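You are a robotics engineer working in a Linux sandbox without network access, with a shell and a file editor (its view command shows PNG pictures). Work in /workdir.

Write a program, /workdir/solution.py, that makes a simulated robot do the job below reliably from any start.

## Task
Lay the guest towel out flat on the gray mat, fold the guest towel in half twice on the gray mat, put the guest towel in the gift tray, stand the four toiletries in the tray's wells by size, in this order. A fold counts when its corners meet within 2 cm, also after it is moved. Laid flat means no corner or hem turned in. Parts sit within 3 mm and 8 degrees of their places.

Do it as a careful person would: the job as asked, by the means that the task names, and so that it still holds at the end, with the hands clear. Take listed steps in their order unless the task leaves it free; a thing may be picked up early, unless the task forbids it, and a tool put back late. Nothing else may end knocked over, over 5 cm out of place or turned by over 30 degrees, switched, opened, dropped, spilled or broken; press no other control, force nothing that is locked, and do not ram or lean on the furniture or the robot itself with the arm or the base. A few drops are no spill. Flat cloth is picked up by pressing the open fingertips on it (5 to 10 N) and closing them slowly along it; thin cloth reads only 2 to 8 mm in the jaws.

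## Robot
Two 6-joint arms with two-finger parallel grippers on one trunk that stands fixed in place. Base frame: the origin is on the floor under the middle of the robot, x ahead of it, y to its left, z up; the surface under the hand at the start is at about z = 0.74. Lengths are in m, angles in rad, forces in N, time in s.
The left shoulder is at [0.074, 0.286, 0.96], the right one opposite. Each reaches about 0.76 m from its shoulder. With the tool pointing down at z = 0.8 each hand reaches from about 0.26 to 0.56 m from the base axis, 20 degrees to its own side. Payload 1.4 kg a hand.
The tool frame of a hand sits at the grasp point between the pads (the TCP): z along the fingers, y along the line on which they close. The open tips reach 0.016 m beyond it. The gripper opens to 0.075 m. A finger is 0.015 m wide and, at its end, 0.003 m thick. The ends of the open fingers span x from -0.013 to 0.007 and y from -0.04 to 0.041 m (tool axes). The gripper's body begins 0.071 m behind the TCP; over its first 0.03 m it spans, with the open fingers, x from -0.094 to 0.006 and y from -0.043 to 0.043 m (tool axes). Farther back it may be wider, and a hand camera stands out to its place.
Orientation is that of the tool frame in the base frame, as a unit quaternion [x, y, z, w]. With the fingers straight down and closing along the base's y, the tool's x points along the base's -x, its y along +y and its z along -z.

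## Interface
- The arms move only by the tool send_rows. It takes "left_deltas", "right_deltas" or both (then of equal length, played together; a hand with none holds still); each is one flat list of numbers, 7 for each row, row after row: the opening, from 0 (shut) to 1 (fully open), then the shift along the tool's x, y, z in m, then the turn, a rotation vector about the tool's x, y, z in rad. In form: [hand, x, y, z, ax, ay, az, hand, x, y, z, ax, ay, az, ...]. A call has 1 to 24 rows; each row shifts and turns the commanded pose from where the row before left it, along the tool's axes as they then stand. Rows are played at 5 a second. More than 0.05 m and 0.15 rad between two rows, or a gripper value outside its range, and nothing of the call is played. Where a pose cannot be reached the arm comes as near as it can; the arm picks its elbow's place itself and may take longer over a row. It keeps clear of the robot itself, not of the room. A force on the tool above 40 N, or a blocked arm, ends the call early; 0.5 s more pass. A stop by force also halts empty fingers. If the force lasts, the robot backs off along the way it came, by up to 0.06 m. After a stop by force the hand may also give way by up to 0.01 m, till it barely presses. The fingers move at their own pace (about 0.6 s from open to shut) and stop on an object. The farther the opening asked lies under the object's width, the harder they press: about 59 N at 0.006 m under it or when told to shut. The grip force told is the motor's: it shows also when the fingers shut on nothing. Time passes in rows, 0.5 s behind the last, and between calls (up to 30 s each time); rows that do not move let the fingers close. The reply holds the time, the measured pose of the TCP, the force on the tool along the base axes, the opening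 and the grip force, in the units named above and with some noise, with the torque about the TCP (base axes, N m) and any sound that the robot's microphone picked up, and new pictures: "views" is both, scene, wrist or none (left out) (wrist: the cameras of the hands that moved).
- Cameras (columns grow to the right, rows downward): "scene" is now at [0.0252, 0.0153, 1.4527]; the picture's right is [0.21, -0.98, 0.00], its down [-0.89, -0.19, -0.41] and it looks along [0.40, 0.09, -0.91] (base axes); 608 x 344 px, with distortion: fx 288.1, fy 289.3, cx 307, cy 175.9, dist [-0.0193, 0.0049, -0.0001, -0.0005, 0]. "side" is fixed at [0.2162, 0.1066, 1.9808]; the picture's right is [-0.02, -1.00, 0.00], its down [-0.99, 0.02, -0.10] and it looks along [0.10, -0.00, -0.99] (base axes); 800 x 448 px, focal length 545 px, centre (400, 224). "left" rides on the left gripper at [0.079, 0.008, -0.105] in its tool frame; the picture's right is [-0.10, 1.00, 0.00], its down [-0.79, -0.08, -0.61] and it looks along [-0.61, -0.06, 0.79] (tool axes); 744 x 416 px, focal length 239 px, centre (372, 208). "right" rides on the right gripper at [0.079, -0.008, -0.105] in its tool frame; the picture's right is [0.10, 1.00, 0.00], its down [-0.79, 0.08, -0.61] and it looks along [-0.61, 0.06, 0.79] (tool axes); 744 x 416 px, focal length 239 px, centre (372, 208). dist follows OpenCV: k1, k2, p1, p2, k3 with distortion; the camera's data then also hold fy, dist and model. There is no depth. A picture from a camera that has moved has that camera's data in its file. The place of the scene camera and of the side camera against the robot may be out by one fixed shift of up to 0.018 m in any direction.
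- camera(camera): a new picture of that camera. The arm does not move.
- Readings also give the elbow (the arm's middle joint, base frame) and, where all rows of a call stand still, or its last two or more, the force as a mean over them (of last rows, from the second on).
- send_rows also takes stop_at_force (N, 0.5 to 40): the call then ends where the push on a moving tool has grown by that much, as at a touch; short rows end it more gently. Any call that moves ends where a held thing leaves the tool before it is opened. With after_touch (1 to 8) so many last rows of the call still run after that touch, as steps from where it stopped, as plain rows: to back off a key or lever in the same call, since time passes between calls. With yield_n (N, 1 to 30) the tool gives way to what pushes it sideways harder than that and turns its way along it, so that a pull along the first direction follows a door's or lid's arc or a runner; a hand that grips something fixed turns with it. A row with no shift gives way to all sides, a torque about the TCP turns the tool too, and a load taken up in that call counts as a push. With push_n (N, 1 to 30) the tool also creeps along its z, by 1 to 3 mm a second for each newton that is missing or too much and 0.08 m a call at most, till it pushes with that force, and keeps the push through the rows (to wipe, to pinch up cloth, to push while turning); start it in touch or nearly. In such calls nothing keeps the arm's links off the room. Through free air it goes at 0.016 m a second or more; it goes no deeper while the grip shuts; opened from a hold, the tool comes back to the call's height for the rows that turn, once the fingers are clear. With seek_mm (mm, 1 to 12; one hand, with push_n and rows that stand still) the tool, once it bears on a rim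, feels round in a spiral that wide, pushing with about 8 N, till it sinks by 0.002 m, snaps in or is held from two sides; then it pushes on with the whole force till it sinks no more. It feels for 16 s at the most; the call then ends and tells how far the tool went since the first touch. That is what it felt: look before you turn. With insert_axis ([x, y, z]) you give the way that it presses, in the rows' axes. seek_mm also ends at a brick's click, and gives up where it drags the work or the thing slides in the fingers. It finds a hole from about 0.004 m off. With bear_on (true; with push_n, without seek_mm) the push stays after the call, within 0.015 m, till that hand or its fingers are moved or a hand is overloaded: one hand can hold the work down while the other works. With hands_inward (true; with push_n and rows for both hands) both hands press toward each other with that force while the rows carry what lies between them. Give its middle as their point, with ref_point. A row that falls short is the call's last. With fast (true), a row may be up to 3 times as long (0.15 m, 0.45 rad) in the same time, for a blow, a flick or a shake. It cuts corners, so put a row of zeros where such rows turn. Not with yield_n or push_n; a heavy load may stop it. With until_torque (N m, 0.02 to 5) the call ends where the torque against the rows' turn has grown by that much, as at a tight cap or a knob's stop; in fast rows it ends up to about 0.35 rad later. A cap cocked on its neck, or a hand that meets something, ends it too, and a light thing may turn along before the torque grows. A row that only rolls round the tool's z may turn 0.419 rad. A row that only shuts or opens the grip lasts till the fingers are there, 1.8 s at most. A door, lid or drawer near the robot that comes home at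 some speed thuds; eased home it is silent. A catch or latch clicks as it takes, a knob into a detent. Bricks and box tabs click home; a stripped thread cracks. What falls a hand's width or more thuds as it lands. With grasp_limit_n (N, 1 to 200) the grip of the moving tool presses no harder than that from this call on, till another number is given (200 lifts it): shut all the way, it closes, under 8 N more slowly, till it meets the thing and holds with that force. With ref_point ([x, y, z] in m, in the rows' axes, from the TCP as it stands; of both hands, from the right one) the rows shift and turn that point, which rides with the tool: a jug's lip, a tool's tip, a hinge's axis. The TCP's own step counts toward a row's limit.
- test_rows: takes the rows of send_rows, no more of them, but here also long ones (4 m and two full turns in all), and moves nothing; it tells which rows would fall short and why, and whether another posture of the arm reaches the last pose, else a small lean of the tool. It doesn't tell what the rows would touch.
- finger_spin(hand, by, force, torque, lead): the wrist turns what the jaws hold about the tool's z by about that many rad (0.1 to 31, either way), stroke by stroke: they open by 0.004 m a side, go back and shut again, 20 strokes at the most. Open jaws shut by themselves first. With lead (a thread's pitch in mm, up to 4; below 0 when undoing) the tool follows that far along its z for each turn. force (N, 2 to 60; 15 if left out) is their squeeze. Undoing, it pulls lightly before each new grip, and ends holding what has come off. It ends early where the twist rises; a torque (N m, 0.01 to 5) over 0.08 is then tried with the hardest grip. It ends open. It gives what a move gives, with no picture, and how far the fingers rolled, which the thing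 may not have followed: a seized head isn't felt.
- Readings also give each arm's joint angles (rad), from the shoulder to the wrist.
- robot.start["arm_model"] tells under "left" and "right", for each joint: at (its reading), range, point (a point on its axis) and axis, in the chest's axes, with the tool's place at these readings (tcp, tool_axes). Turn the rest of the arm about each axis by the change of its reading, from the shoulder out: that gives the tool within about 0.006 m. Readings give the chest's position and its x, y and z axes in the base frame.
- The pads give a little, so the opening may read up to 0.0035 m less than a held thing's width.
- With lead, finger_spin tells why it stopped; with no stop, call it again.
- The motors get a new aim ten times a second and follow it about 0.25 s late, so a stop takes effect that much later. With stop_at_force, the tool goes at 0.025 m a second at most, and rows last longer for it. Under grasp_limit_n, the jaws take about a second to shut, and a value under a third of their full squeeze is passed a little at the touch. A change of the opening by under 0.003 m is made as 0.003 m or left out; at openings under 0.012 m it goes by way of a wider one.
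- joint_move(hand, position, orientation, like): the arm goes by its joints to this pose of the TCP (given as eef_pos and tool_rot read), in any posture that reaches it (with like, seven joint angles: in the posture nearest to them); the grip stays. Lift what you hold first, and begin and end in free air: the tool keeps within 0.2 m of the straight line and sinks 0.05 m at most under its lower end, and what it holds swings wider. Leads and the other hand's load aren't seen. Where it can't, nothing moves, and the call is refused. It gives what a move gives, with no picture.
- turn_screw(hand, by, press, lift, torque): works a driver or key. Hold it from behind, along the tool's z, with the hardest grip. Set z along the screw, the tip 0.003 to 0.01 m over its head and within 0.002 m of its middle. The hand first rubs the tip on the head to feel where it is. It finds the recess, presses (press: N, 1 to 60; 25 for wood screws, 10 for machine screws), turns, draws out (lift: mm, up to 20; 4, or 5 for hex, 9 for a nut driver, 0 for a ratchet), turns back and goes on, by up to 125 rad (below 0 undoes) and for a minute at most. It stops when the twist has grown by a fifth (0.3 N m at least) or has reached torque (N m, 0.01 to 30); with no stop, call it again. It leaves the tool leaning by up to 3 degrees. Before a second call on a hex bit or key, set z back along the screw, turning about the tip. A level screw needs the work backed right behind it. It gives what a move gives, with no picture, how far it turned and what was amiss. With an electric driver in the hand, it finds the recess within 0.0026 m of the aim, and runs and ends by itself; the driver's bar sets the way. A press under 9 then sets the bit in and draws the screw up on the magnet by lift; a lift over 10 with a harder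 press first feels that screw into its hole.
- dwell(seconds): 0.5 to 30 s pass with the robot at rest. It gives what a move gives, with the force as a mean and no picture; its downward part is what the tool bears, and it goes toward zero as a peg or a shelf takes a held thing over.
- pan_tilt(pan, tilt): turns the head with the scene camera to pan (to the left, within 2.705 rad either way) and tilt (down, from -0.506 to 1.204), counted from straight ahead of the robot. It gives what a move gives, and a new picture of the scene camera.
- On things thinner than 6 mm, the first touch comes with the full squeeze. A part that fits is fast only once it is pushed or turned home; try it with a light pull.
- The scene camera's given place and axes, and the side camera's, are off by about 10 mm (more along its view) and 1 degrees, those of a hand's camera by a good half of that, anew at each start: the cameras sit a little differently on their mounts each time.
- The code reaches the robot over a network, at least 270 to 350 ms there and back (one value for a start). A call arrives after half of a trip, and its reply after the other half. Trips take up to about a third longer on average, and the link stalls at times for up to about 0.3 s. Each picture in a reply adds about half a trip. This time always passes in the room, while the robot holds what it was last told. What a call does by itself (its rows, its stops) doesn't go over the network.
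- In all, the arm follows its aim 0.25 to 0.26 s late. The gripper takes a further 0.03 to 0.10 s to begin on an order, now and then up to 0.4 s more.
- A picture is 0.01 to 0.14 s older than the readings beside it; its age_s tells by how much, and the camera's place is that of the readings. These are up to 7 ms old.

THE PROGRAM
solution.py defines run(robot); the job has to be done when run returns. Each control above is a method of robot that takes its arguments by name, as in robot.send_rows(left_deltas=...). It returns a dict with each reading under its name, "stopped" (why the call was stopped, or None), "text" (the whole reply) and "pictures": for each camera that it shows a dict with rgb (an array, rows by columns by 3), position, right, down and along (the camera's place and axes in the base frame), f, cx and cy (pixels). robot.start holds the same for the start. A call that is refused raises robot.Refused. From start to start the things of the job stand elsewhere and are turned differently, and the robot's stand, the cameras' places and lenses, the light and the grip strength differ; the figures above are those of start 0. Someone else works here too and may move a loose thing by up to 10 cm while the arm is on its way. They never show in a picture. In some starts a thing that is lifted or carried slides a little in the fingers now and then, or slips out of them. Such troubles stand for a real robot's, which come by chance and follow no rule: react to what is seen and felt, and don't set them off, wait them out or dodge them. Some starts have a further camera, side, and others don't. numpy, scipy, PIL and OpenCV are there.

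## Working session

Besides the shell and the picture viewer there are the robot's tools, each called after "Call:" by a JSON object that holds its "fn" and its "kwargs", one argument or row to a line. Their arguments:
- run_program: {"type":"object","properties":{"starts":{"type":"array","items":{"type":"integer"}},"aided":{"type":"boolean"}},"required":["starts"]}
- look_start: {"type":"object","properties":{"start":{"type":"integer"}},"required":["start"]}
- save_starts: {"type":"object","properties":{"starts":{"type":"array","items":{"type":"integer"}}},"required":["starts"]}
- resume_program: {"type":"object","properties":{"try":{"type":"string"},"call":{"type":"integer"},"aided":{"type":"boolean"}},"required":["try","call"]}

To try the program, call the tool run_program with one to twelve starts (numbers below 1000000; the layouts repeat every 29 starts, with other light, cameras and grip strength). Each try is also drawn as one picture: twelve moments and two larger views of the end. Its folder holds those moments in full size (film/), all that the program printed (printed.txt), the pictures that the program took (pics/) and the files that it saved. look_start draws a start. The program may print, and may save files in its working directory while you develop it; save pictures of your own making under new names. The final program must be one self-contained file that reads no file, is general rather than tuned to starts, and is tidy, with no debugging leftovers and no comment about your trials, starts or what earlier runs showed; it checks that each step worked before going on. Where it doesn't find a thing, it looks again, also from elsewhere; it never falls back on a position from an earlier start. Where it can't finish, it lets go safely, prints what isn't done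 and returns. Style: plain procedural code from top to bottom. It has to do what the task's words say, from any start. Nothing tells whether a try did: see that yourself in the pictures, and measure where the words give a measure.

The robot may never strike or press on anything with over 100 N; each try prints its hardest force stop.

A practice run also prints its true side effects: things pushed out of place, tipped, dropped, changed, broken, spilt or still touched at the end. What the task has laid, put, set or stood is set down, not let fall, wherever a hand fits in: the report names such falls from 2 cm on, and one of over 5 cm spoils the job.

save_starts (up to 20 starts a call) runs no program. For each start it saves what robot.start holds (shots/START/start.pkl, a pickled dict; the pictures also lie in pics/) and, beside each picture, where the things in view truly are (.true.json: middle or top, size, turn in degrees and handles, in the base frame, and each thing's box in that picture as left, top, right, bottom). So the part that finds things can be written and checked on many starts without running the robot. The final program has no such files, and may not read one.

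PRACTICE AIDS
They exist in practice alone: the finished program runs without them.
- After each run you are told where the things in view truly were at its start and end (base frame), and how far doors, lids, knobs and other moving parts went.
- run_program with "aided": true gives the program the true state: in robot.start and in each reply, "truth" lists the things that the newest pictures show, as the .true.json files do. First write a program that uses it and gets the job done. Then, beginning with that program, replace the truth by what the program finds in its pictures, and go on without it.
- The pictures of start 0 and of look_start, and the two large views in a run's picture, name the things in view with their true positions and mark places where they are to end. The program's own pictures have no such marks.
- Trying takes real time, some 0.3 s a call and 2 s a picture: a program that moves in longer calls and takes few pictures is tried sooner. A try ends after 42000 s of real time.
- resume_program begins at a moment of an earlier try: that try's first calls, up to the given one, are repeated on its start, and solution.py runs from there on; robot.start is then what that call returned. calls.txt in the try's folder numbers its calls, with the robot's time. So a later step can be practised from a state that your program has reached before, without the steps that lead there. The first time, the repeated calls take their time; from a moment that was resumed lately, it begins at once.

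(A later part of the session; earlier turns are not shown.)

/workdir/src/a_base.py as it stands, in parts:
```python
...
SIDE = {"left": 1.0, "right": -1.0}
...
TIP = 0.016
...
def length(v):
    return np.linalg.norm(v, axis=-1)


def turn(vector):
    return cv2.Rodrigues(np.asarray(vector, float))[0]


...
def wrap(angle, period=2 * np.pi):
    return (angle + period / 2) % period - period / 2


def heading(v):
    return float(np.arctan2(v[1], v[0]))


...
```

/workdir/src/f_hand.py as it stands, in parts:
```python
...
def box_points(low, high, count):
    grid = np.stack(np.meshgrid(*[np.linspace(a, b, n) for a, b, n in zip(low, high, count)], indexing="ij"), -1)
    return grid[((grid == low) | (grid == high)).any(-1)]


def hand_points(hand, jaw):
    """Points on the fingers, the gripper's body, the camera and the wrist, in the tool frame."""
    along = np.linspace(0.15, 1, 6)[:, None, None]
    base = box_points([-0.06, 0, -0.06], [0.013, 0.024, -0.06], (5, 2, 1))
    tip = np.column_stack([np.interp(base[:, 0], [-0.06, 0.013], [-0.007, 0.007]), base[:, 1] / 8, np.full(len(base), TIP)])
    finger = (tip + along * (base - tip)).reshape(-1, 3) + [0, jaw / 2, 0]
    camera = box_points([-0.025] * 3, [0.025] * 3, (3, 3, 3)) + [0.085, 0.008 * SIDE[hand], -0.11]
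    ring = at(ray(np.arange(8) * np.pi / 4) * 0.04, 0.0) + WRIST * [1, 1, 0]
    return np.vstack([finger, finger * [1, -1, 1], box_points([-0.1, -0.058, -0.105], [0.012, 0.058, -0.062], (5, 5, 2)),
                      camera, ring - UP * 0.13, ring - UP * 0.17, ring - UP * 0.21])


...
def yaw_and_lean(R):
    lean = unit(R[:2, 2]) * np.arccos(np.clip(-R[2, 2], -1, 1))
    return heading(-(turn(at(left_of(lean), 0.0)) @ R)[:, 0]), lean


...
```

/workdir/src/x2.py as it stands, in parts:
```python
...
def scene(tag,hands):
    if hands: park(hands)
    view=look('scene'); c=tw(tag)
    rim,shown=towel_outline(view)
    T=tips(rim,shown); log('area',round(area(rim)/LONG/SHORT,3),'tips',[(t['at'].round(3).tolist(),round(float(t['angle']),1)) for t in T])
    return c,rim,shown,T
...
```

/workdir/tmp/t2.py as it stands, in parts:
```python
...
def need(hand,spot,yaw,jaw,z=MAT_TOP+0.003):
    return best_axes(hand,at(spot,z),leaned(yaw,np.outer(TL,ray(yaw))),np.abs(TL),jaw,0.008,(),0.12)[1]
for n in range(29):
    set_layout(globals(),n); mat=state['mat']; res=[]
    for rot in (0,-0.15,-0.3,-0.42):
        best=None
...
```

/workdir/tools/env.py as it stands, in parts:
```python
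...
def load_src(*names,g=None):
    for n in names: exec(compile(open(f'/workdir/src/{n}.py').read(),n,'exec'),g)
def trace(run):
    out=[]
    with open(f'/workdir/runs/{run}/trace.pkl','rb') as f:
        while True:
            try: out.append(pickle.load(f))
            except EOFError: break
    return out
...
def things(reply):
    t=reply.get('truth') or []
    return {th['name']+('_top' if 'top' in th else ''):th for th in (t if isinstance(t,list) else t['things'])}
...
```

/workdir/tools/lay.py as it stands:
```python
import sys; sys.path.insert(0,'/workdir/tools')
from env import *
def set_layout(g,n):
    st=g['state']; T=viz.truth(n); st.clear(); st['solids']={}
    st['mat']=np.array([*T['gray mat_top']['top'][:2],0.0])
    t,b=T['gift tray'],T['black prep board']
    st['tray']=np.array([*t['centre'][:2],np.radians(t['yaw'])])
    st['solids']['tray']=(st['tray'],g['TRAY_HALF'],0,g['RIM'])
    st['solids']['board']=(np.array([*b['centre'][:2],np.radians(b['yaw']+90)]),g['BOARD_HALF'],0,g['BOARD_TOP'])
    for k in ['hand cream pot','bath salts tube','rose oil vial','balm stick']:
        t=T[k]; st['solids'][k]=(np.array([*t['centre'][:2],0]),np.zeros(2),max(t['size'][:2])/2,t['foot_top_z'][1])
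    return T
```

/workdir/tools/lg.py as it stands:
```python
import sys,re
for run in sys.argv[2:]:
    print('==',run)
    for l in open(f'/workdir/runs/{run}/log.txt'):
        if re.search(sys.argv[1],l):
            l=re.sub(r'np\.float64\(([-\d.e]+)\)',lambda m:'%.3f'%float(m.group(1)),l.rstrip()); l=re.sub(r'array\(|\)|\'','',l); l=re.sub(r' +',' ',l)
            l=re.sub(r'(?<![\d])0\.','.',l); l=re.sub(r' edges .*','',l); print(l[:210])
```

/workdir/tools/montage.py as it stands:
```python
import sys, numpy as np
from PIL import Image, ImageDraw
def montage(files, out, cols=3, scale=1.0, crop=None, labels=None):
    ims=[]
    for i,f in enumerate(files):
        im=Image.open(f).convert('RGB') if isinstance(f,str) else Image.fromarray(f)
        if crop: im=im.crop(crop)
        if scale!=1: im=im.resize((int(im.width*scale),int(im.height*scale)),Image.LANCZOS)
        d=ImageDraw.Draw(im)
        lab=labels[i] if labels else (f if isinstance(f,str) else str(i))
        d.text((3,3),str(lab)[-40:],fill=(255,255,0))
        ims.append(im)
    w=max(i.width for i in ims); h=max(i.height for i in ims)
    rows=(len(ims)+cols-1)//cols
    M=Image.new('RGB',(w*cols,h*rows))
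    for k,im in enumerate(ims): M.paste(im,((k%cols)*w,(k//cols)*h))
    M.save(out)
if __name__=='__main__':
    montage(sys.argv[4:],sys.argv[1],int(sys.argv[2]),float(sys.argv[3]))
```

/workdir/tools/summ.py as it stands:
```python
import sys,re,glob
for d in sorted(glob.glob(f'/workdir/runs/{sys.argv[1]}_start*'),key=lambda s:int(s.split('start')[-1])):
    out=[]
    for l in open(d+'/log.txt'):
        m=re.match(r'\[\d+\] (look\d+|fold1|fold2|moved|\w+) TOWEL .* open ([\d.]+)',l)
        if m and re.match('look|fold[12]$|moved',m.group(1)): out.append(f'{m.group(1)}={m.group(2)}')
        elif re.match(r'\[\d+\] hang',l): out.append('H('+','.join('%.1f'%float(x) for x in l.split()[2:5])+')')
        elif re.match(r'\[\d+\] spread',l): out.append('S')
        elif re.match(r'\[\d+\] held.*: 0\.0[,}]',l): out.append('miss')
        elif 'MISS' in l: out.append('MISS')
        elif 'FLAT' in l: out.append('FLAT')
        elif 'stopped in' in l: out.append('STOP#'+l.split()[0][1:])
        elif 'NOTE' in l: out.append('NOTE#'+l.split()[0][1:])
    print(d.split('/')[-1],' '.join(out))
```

View /workdir/tmp/a.png

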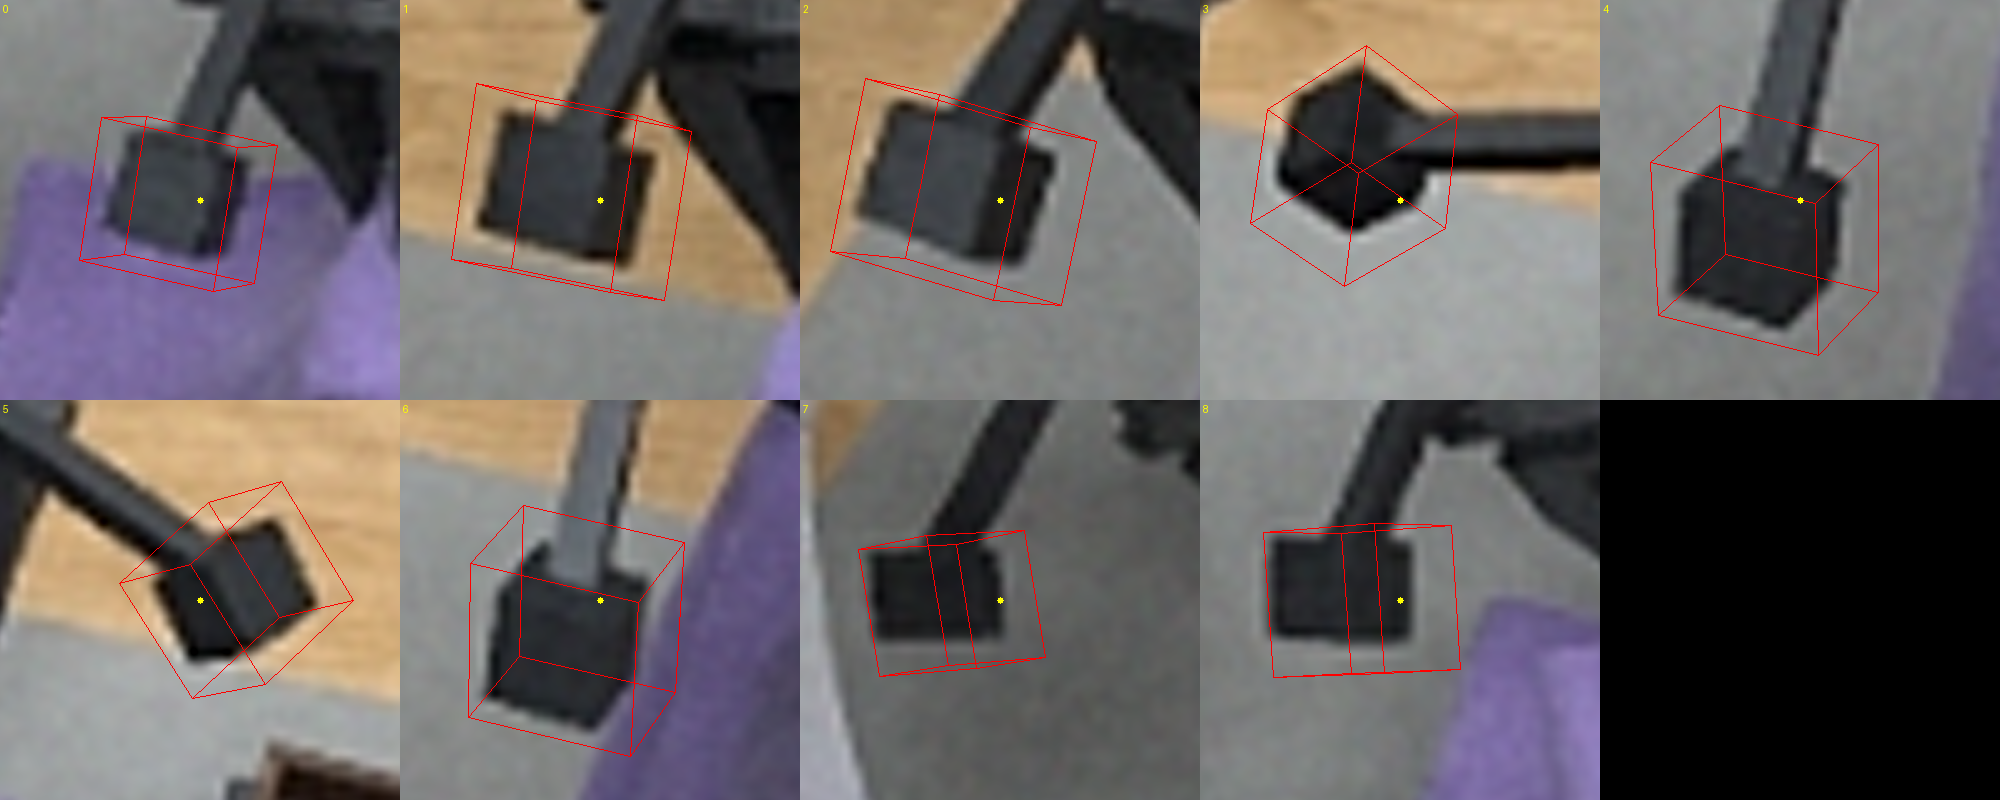

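```bash
cd /workdir; python - <<'E'
s=open('/workdir/src/f_hand.py').read()
s=s.replace("""    camera = box_points([-0.025] * 3, [0.025] * 3, (3, 3, 3)) + [0.085, 0.008 * SIDE[hand], -0.11]
""","""    camera = box_points([-0.012, -0.012, -0.012], [0.012, 0.012, 0.012], (2, 2, 2)) @ turn([0, 0.66, 0])
    camera = np.vstack([camera, np.outer([0.3, 0.6], [-0.09, 0, 0.02])]) + [0.088, 0.009 * SIDE[hand], -0.116]
""")
open('/workdir/src/f_hand.py','w').write(s)
s=open('/workdir/tmp/t2.py').read()
s=s.replace("for rot in (0,-0.15,-0.3,-0.42)","for rot in (0.1,0,-0.1,-0.2)").replace("for n in range(29)","for n in (1,5,10,11,12,15,18,19,21,24,25,28)").replace("0.008,(),0.12","0.005,(),0.08")
open('/workdir/tmp/t2.py','w').write(s)
E
python tmp/t2.py; python - <<'E'
import sys; sys.path.insert(0,'/workdir/tools')
from env import *
ims=[np.array(Image.open(glob.glob(f'/workdir/shots/{n}/pics/*scene.png')[0]).convert('RGB')) for n in (10,15,18,21,24,25)]
montage(ims,'/workdir/tmp/a.png',3,labels=['10','15','18','21','24','25'])
E
```

```text
1 [0.37 0.19 0.  ] 0.59 R 0.50 L 0.00 | 0.56 R 0.35 L 0.00 | 0.57 R 0.40 L 0.00 | 0.58 R 0.40 L 0.00 |
5 [0.42 0.29 0.  ] 0.59 R 0.50 L 0.00 | 0.56 R 0.35 L 0.00 | 0.57 R 0.35 L 0.00 | 0.57 R 0.40 L 0.00 |
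10 [0.37 0.24 0.  ] 0.63 R10.58 L 0.00 | 0.61 R 0.55 L 0.00 | 0.62 R 0.60 L 0.00 | 0.63 R 0.65 L 0.00 |
11 [0.47 0.24 0.  ] 0.59 R 0.55 L 0.00 | 0.55 R 0.35 L 0.00 | 0.56 R 0.35 L 0.00 | 0.56 R 0.35 L 0.00 |
12 [0.32 0.19 0.  ]       -        0.56 R 0.35 L 0.00 |       -              -       
15 [0.47 0.34 0.  ] 0.66 R14.21 L 0.00 | 0.62 R 0.65 L 0.00 | 0.64 R10.24 L 0.00 | 0.64 R10.28 L 0.05 |
18 [0.47 0.24 0.  ] 0.63 R11.76 L 0.00 | 0.62 R 0.65 L 0.00 | 0.63 R 0.65 L 0.00 | 0.63 R 0.65 L 0.05 |
19 [0.47 0.24 0.  ] 0.59 R 0.60 L 0.00 | 0.56 R 0.35 L 0.00 | 0.57 R 0.40 L 0.00 | 0.58 R 0.40 L 0.00 |
21 [0.47 0.24 0.  ] 0.66 R14.21 L 0.00 | 0.63 R10.58 L 0.00 | 0.64 R10.42 L 0.00 | 0.63 R10.18 L 0.05 |
24 [0.42 0.34 0.  ] 0.64 R11.18 L 0.00 | 0.61 R 0.55 L 0.00 | 0.62 R 0.60 L 0.00 | 0.63 R 0.60 L 0.00 |
25 [0.37 0.24 0.  ] 0.61 R 0.65 L 0.00 | 0.59 R 0.50 L 0.00 | 0.60 R 0.50 L 0.00 | 0.62 R 0.55 L 0.00 |
28 [0.37 0.24 0.  ] 0.61 R10.15 L 0.00 | 0.59 R 0.50 L 0.00 | 0.59 R 0.45 L 0.00 | 0.59 R 0.45 L 0.00 |
```

View /workdir/tmp/a.png

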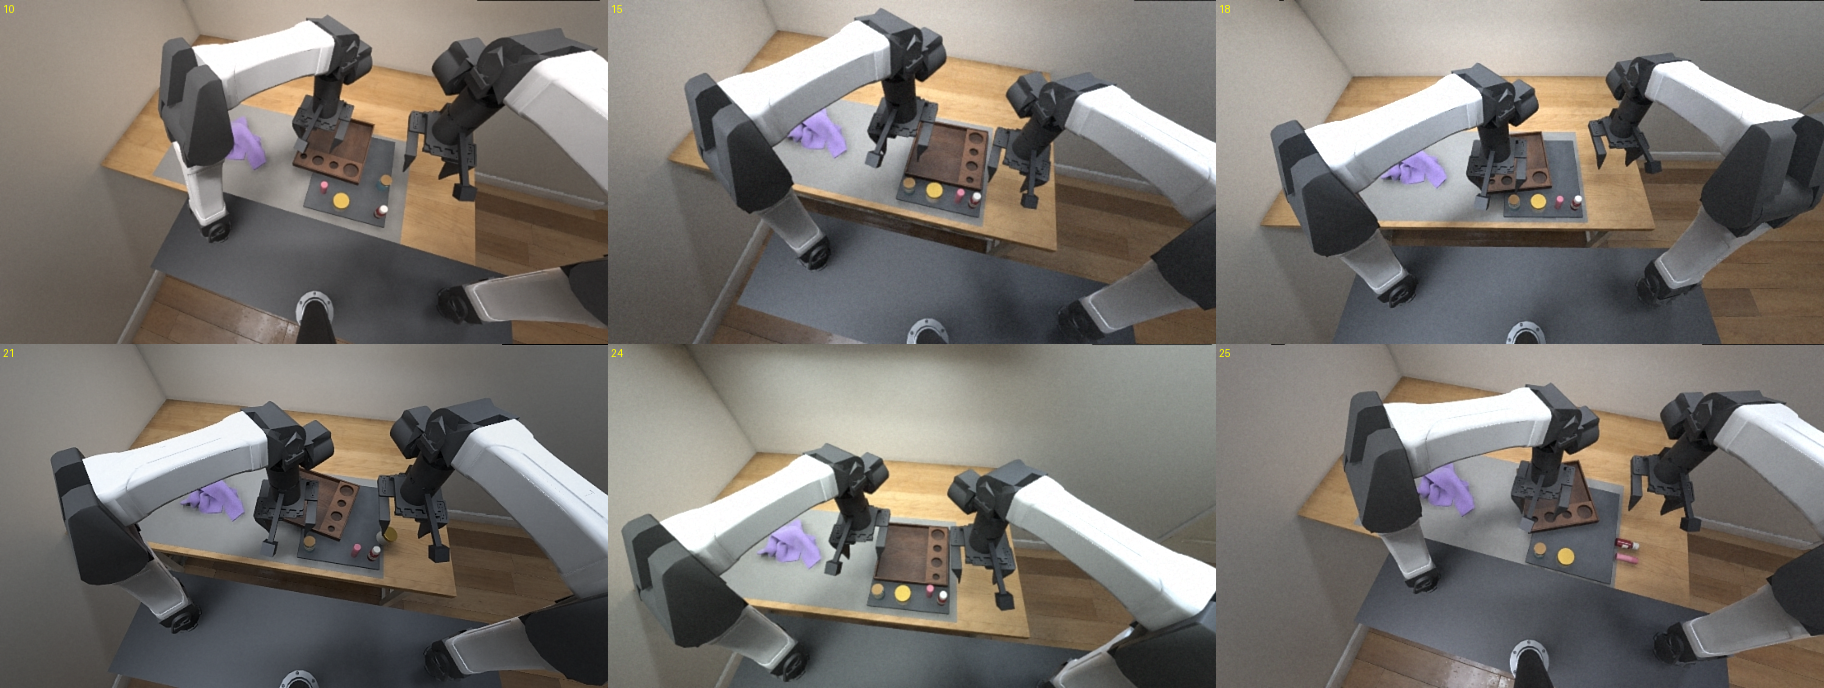

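```bash
cd /workdir; ls runs | tr '\n' ' '; python tools/plan.py tmp/a.png 6 008_start0:2 008_start151:1 008_start189:1 008_start329:1 008_start31:1 008_start219:1 008_start62:1 008_start257:1 008_start100:1 008_start269:1 008_start117:1 008_start312:1 008_start31:2,3,5 008_start219:2,3 008_start62:2; python tools/summ.py 008 | cut -c1-60;  python tools/lg.py 'hang |hung TOWEL' 008_start31 008_start219 008_start257 008_start62 | grep -A2 == | cut -c1-200
```

```text
003_start0 004_start0 004_start29 004_start58 005_start0 005_start1 005_start15 005_start25 005_start29 005_start36 005_start38 005_start58 005_start65 005_start67 005_start7 005_start9 006_start0 006_start100 006_start117 006_start151 006_start189 006_start219 006_start257 006_start269 006_start31 006_start312 006_start329 006_start62 007_start0 007_start29 008_start0 008_start100 008_start117 008_start151 008_start189 008_start219 008_start257 008_start269 008_start31 008_start312 008_start329 008_start62 009_start0 010_start0 011_start0 012_start0 013_start0 014_start0 008_start0 look0=0.31 H(0.3,0.1,1.0) look1=0.38 S look2=0.47
008_start31 look0=0.31 H(0.5,0.1,1.0) look1=0.48 STOP#26 mis
008_start62 look0=0.31 H(0.5,0.2,0.1) look1=0.42 H(0.5,1.2,-
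008_start100 look0=0.31 H(0.5,0.1,-1.0) look1=0.41 H(0.5,0.6
008_start117 look0=0.31 H(0.5,0.2,-1.9) look1=0.43 H(0.3,0.7
008_start151 look0=0.31 H(0.3,0.2,1.0) look1=0.45 miss S loo
008_start189 look0=0.31 H(0.3,0.1,1.0) look1=0.26 H(0.5,1.4,
008_start219 look0=0.31 H(0.5,0.1,1.0) look1=0.42 H(0.5,0.8,
008_start257 look0=0.31 H(0.5,0.1,0.1) look1=0.44 H(0.5,1.1,
008_start269 look0=0.31 H(0.5,0.2,-1.0) look1=0.44 H(0.5,1.0
008_start312 look0=0.31 H(0.5,0.2,-1.9) look1=0.56 H(0.3,0.2
008_start329 look0=0.31 H(0.3,0.2,1.0) look1=0.38 H(0.3,1.3,
== 008_start31
[35] hang .47 .1403865334082175 1.0
[41] hung TOWEL [[.454, .639, .808], [.562, .673, .898], [.48, .618, 1.181], [.442, .626, 1.013]] open .12 top 1.224
--
== 008_start219
[31] hang .47 .14251328196067453 1.0
[37] hung TOWEL [[.474, .558, .804], [.581, .502, .902], [.472, .529, 1.194], [.443, .554, 1.003]] open .12 top 1.222
--
== 008_start257
[34] hang .47 .12372736748685263 .06404595084537945
[40] hung TOWEL [[.491, .733, .804], [.58, .663, .898], [.464, .725, 1.188], [.447, .724, 1.012]] open .12 top 1.222
--
== 008_start62
[30] hang .47 .16921246507255694 .061049387308217185
[36] hung TOWEL [[.523, .595, .815], [.507, .543, .896], [.467, .647, 1.18], [.46, .67, 1.024]] open .11 top 1.221
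```

View /workdir/tmp/a.png

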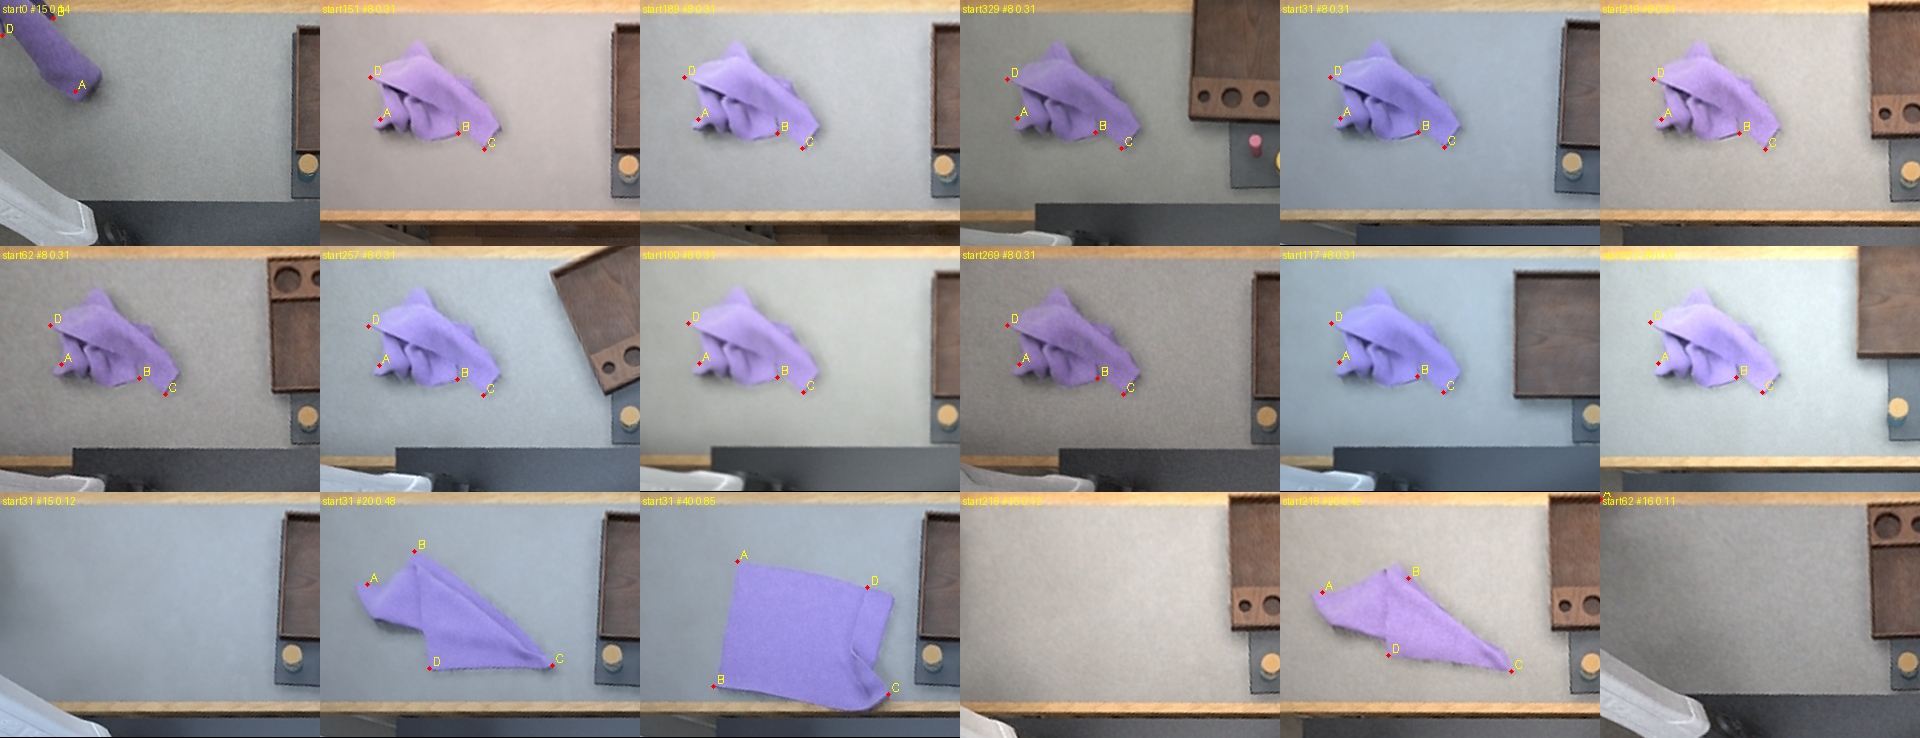

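```bash
cd /workdir; cat > tmp/t1.py <<'E'
import sys,re; sys.path.insert(0,'/workdir/tools')
from env import *
load_src('a_base','b_move','c_see','d_survey','e_tray','f_hand',g=globals())
for d in sorted(glob.glob('/workdir/runs/008_*')):
    run=d.split('/')[-1]; tr=trace(run); first=True
    for e in tr:
        r=e['reply']; T=things(r).get('guest towel')
        if e['call']=='send_rows' and 'right_deltas' not in e['kw'] and T and r['left_eef_pos'][2]>1.15:
            c=np.array(T['own_corners']); p=np.array(r['left_eef_pos']); R=Rotation.from_quat(r['left_tool_rot']).as_matrix(); tip=p+R[:,2]*TIP
            k=np.argmin(length(c-tip)); y,l=yaw_and_lean(R)
            nb={0:(3,1),1:(2,0),2:(1,3),3:(0,2)}[k]
            def f(j): v=c[j]-tip; return f"r{length(v[:2]):.2f} az{np.degrees(heading(v)):5.0f} rel{np.degrees(wrap(heading(v)-y)):5.0f} dz{v[2]:.2f}"
            print(run[4:].ljust(9),'*' if first else ' ','ABCD'[k],f'{length(c[k]-tip):.3f} yaw{np.degrees(y):5.0f} lean{length(l):.1f}@{np.degrees(heading(l)):4.0f} | long',f(nb[0]),'| short',f(nb[1]),'| diag',f((k+2)%4)); first=False
E
python tmp/t1.py
```

```text
start100  * C 0.029 yaw  -53 lean0.9@  34 | long r0.07 az -151 rel  -98 dz-0.33 | short r0.02 az   59 rel  112 dz-0.19 | diag r0.06 az  -62 rel   -9 dz-0.40
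start100    C 0.029 yaw  -55 lean0.9@  34 | long r0.09 az -131 rel  -76 dz-0.33 | short r0.01 az   83 rel  137 dz-0.20 | diag r0.05 az  -68 rel  -14 dz-0.40
start100    C 0.037 yaw  -25 lean0.8@  16 | long r0.02 az  126 rel  151 dz-0.35 | short r0.05 az   90 rel  115 dz-0.14 | diag r0.03 az  -43 rel  -18 dz-0.41
start100    C 0.029 yaw  -65 lean0.9@  36 | long r0.06 az -148 rel  -83 dz-0.35 | short r0.05 az   62 rel  127 dz-0.16 | diag r0.07 az  -85 rel  -20 dz-0.42
start117  * C 0.030 yaw  -58 lean0.8@  33 | long r0.10 az -123 rel  -65 dz-0.33 | short r0.03 az   65 rel  123 dz-0.19 | diag r0.03 az  -28 rel   30 dz-0.40
start117    C 0.029 yaw  -63 lean1.0@  43 | long r0.06 az -174 rel -111 dz-0.34 | short r0.02 az   44 rel  107 dz-0.21 | diag r0.07 az  -59 rel    4 dz-0.42
start117    A 0.027 yaw  -64 lean1.0@  43 | long r0.08 az  -28 rel   36 dz-0.32 | short r0.04 az  -65 rel   -1 dz-0.18 | diag r0.08 az  144 rel -152 dz-0.41
start117    A 0.027 yaw  -64 lean1.0@  43 | long r0.07 az  -31 rel   33 dz-0.32 | short r0.04 az  -66 rel   -2 dz-0.18 | diag r0.08 az  155 rel -141 dz-0.41
start117    A 0.028 yaw  -64 lean1.0@  43 | long r0.07 az  -44 rel   20 dz-0.32 | short r0.02 az  -40 rel   24 dz-0.18 | diag r0.07 az  147 rel -149 dz-0.40
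start189  * C 0.031 yaw   60 lean1.3@  37 | long r0.06 az  180 rel  120 dz-0.23 | short r0.06 az  173 rel  113 dz-0.11 | diag r0.04 az  -17 rel  -77 dz-0.30
start189    C 0.031 yaw   60 lean1.3@  36 | long r0.07 az  175 rel  115 dz-0.23 | short r0.07 az  174 rel  114 dz-0.11 | diag r0.05 az   -7 rel  -67 dz-0.30
start189    C 0.040 yaw   12 lean1.2@  35 | long r0.05 az  148 rel  136 dz-0.25 | short r0.07 az  163 rel  151 dz-0.10 | diag r0.05 az  -56 rel  -68 dz-0.31
start189    C 0.041 yaw    6 lean1.2@  34 | long r0.04 az -165 rel -171 dz-0.26 | short r0.07 az  146 rel  141 dz-0.10 | diag r0.09 az  -80 rel  -85 dz-0.31
start189    C 0.038 yaw   15 lean0.8@  15 | long r0.06 az  139 rel  125 dz-0.24 | short r0.09 az  126 rel  111 dz-0.08 | diag r0.07 az  -61 rel  -76 dz-0.32
start189    C 0.038 yaw   11 lean0.8@  16 | long r0.04 az  154 rel  142 dz-0.25 | short r0.07 az  147 rel  135 dz-0.09 | diag r0.07 az  -29 rel  -40 dz-0.33
start189    A 0.452 yaw   11 lean0.8@  16 | long r0.10 az  115 rel  104 dz-0.44 | short r0.10 az  113 rel  103 dz-0.45 | diag r0.12 az  107 rel   97 dz-0.45
start189    A 0.496 yaw   10 lean0.9@  14 | long r0.10 az  115 rel  105 dz-0.49 | short r0.10 az  114 rel  104 dz-0.49 | diag r0.12 az  108 rel   98 dz-0.49
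start189    A 0.126 yaw   27 lean1.1@  40 | long r0.05 az  105 rel   78 dz-0.16 | short r0.08 az   46 rel   19 dz-0.15 | diag r0.04 az -128 rel -156 dz-0.16
start189    A 0.119 yaw   57 lean1.3@  36 | long r0.02 az  137 rel   80 dz-0.17 | short r0.06 az   81 rel   24 dz-0.15 | diag r0.06 az  -87 rel -144 dz-0.15
start219  * C 0.026 yaw   56 lean1.0@  30 | long r0.11 az  -26 rel  -82 dz-0.30 | short r0.04 az  173 rel  118 dz-0.20 | diag r0.02 az  143 rel   88 dz-0.40
start219    C 0.029 yaw    3 lean1.0@  29 | long r0.07 az  -69 rel  -72 dz-0.28 | short r0.06 az  144 rel  141 dz-0.15 | diag r0.04 az   36 rel   33 dz-0.36
start219    C 0.029 yaw    3 lean1.0@  29 | long r0.10 az  -72 rel  -75 dz-0.28 | short r0.06 az  147 rel  144 dz-0.15 | diag r0.04 az   -3 rel   -6 dz-0.36
start219    C 0.036 yaw  -24 lean0.8@  23 | long r0.05 az -112 rel  -88 dz-0.30 | short r0.05 az  114 rel  138 dz-0.16 | diag r0.05 az  -30 rel   -6 dz-0.37
start219    C 0.034 yaw  -60 lean0.9@  39 | long r0.08 az -147 rel  -86 dz-0.31 | short r0.04 az  138 rel -162 dz-0.18 | diag r0.05 az  -63 rel   -3 dz-0.40
start219    A 0.037 yaw   58 lean1.0@  31 | long r0.05 az  -21 rel  -79 dz-0.33 | short r0.10 az   40 rel  -17 dz-0.20 | diag r0.03 az -119 rel -177 dz-0.43
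start219    A 0.037 yaw   58 lean1.0@  31 | long r0.07 az  -47 rel -105 dz-0.33 | short r0.10 az   31 rel  -27 dz-0.20 | diag r0.05 az -107 rel -165 dz-0.43
start257  * C 0.032 yaw    3 lean1.3@  45 | long r0.11 az  -33 rel  -36 dz-0.31 | short r0.04 az  180 rel  177 dz-0.20 | diag r0.01 az   63 rel   60 dz-0.41
start257    C 0.035 yaw    1 lean1.0@  41 | long r0.06 az  -95 rel  -96 dz-0.26 | short r0.07 az  119 rel  118 dz-0.13 | diag r0.09 az   48 rel   47 dz-0.36
start257    C 0.032 yaw  -60 lean1.1@  41 | long r0.10 az -108 rel  -48 dz-0.26 | short r0.05 az  113 rel  172 dz-0.14 | diag r0.06 az   24 rel   84 dz-0.39
start257    C 0.034 yaw  -23 lean0.9@  35 | long r0.07 az  160 rel -177 dz-0.26 | short r0.05 az  -62 rel  -40 dz-0.21 | diag r0.06 az    1 rel   24 dz-0.37
start257    C 0.032 yaw  -62 lean1.1@  48 | long r0.06 az   97 rel  159 dz-0.28 | short r0.04 az  165 rel -133 dz-0.22 | diag r0.07 az -101 rel  -39 dz-0.38
start269  * C 0.028 yaw  -52 lean1.0@  41 | long r0.04 az -146 rel  -95 dz-0.35 | short r0.05 az   48 rel  100 dz-0.21 | diag r0.07 az   20 rel   71 dz-0.42
start269    C 0.024 yaw  -57 lean1.1@  43 | long r0.04 az -153 rel  -96 dz-0.35 | short r0.04 az   18 rel   75 dz-0.22 | diag r0.06 az  -30 rel   28 dz-0.43
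start269    A 0.016 yaw   59 lean1.2@  45 | long r0.06 az  124 rel   65 dz-0.34 | short r0.06 az  119 rel   60 dz-0.23 | diag r0.08 az  -99 rel -158 dz-0.45
start269    A 0.016 yaw   59 lean1.2@  45 | long r0.06 az  128 rel   69 dz-0.34 | short r0.06 az  130 rel   71 dz-0.23 | diag r0.08 az  -99 rel -158 dz-0.45
start269    A 0.040 yaw   59 lean1.2@  45 | long r0.05 az  -92 rel -151 dz-0.24 | short r0.04 az  144 rel   85 dz-0.17 | diag r0.05 az   44 rel  -15 dz-0.35
start31   * C 0.026 yaw   59 lean1.1@  37 | long r0.08 az   30 rel  -29 dz-0.30 | short r0.05 az -172 rel  130 dz-0.18 | diag r0.04 az  172 rel  113 dz-0.39
start31     B 0.035 yaw   68 lean1.0@  39 | long r0.06 az  -29 rel  -97 dz-0.34 | short r0.09 az   50 rel  -18 dz-0.19 | diag r0.10 az  173 rel  105 dz-0.43
start31     B 0.034 yaw   61 lean1.1@  38 | long r0.07 az  -63 rel -125 dz-0.34 | short r0.07 az   24 rel  -38 dz-0.19 | diag r0.07 az  118 rel   57 dz-0.43
start312  * C 0.024 yaw  -65 lean0.8@  22 | long r0.07 az -160 rel  -95 dz-0.33 | short r0.06 az   -2 rel   63 dz-0.19 | diag r0.05 az  -76 rel  -11 dz-0.41
start312    C 0.018 yaw  -72 lean0.9@  30 | long r0.10 az -135 rel  -63 dz-0.34 | short r0.08 az  -43 rel   29 dz-0.21 | diag r0.11 az  -93 rel  -21 dz-0.41
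start329  * C 0.050 yaw   61 lean1.3@  44 | long r0.05 az  -93 rel -154 dz-0.29 | short r0.08 az -156 rel  143 dz-0.11 | diag r0.05 az  -36 rel  -98 dz-0.35
start329    C 0.043 yaw  -58 lean1.1@  32 | long r0.05 az  -75 rel  -16 dz-0.35 | short r0.03 az -122 rel  -64 dz-0.18 | diag r0.07 az   -3 rel   56 dz-0.41
start329    C 0.043 yaw  -59 lean1.1@  32 | long r0.04 az  -67 rel   -9 dz-0.35 | short r0.03 az -123 rel  -64 dz-0.18 | diag r0.06 az   -0 rel   58 dz-0.42
start329    C 0.032 yaw   -4 lean1.0@  38 | long r0.03 az -151 rel -147 dz-0.32 | short r0.02 az -169 rel -165 dz-0.14 | diag r0.07 az  -37 rel  -34 dz-0.39
start329    C 0.014 yaw  -56 lean1.2@  45 | long r0.07 az  -89 rel  -33 dz-0.33 | short r0.02 az -119 rel  -63 dz-0.16 | diag r0.08 az  -47 rel    9 dz-0.42
start62   * C 0.030 yaw    4 lean1.1@  36 | long r0.10 az  -82 rel  -86 dz-0.30 | short r0.04 az  144 rel  140 dz-0.17 | diag r0.06 az  -59 rel  -63 dz-0.38
start62     C 0.033 yaw    3 lean0.9@  26 | long r0.06 az  -93 rel  -96 dz-0.28 | short r0.04 az  177 rel  174 dz-0.14 | diag r0.05 az   22 rel   19 dz-0.38
start62     C 0.033 yaw  -58 lean0.9@  29 | long r0.09 az  -82 rel  -24 dz-0.28 | short r0.05 az -163 rel -105 dz-0.14 | diag r0.04 az   26 rel   84 dz-0.39
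start62     C 0.017 yaw  -27 lean0.9@  30 | long r0.07 az  -30 rel   -3 dz-0.30 | short r0.10 az  123 rel  150 dz-0.21 | diag r0.06 az  153 rel  180 dz-0.42
start62     C 0.018 yaw   57 lean1.1@  30 | long r0.12 az -107 rel -163 dz-0.32 | short r0.06 az  114 rel   57 dz-0.23 | diag r0.02 az -159 rel  144 dz-0.44
```

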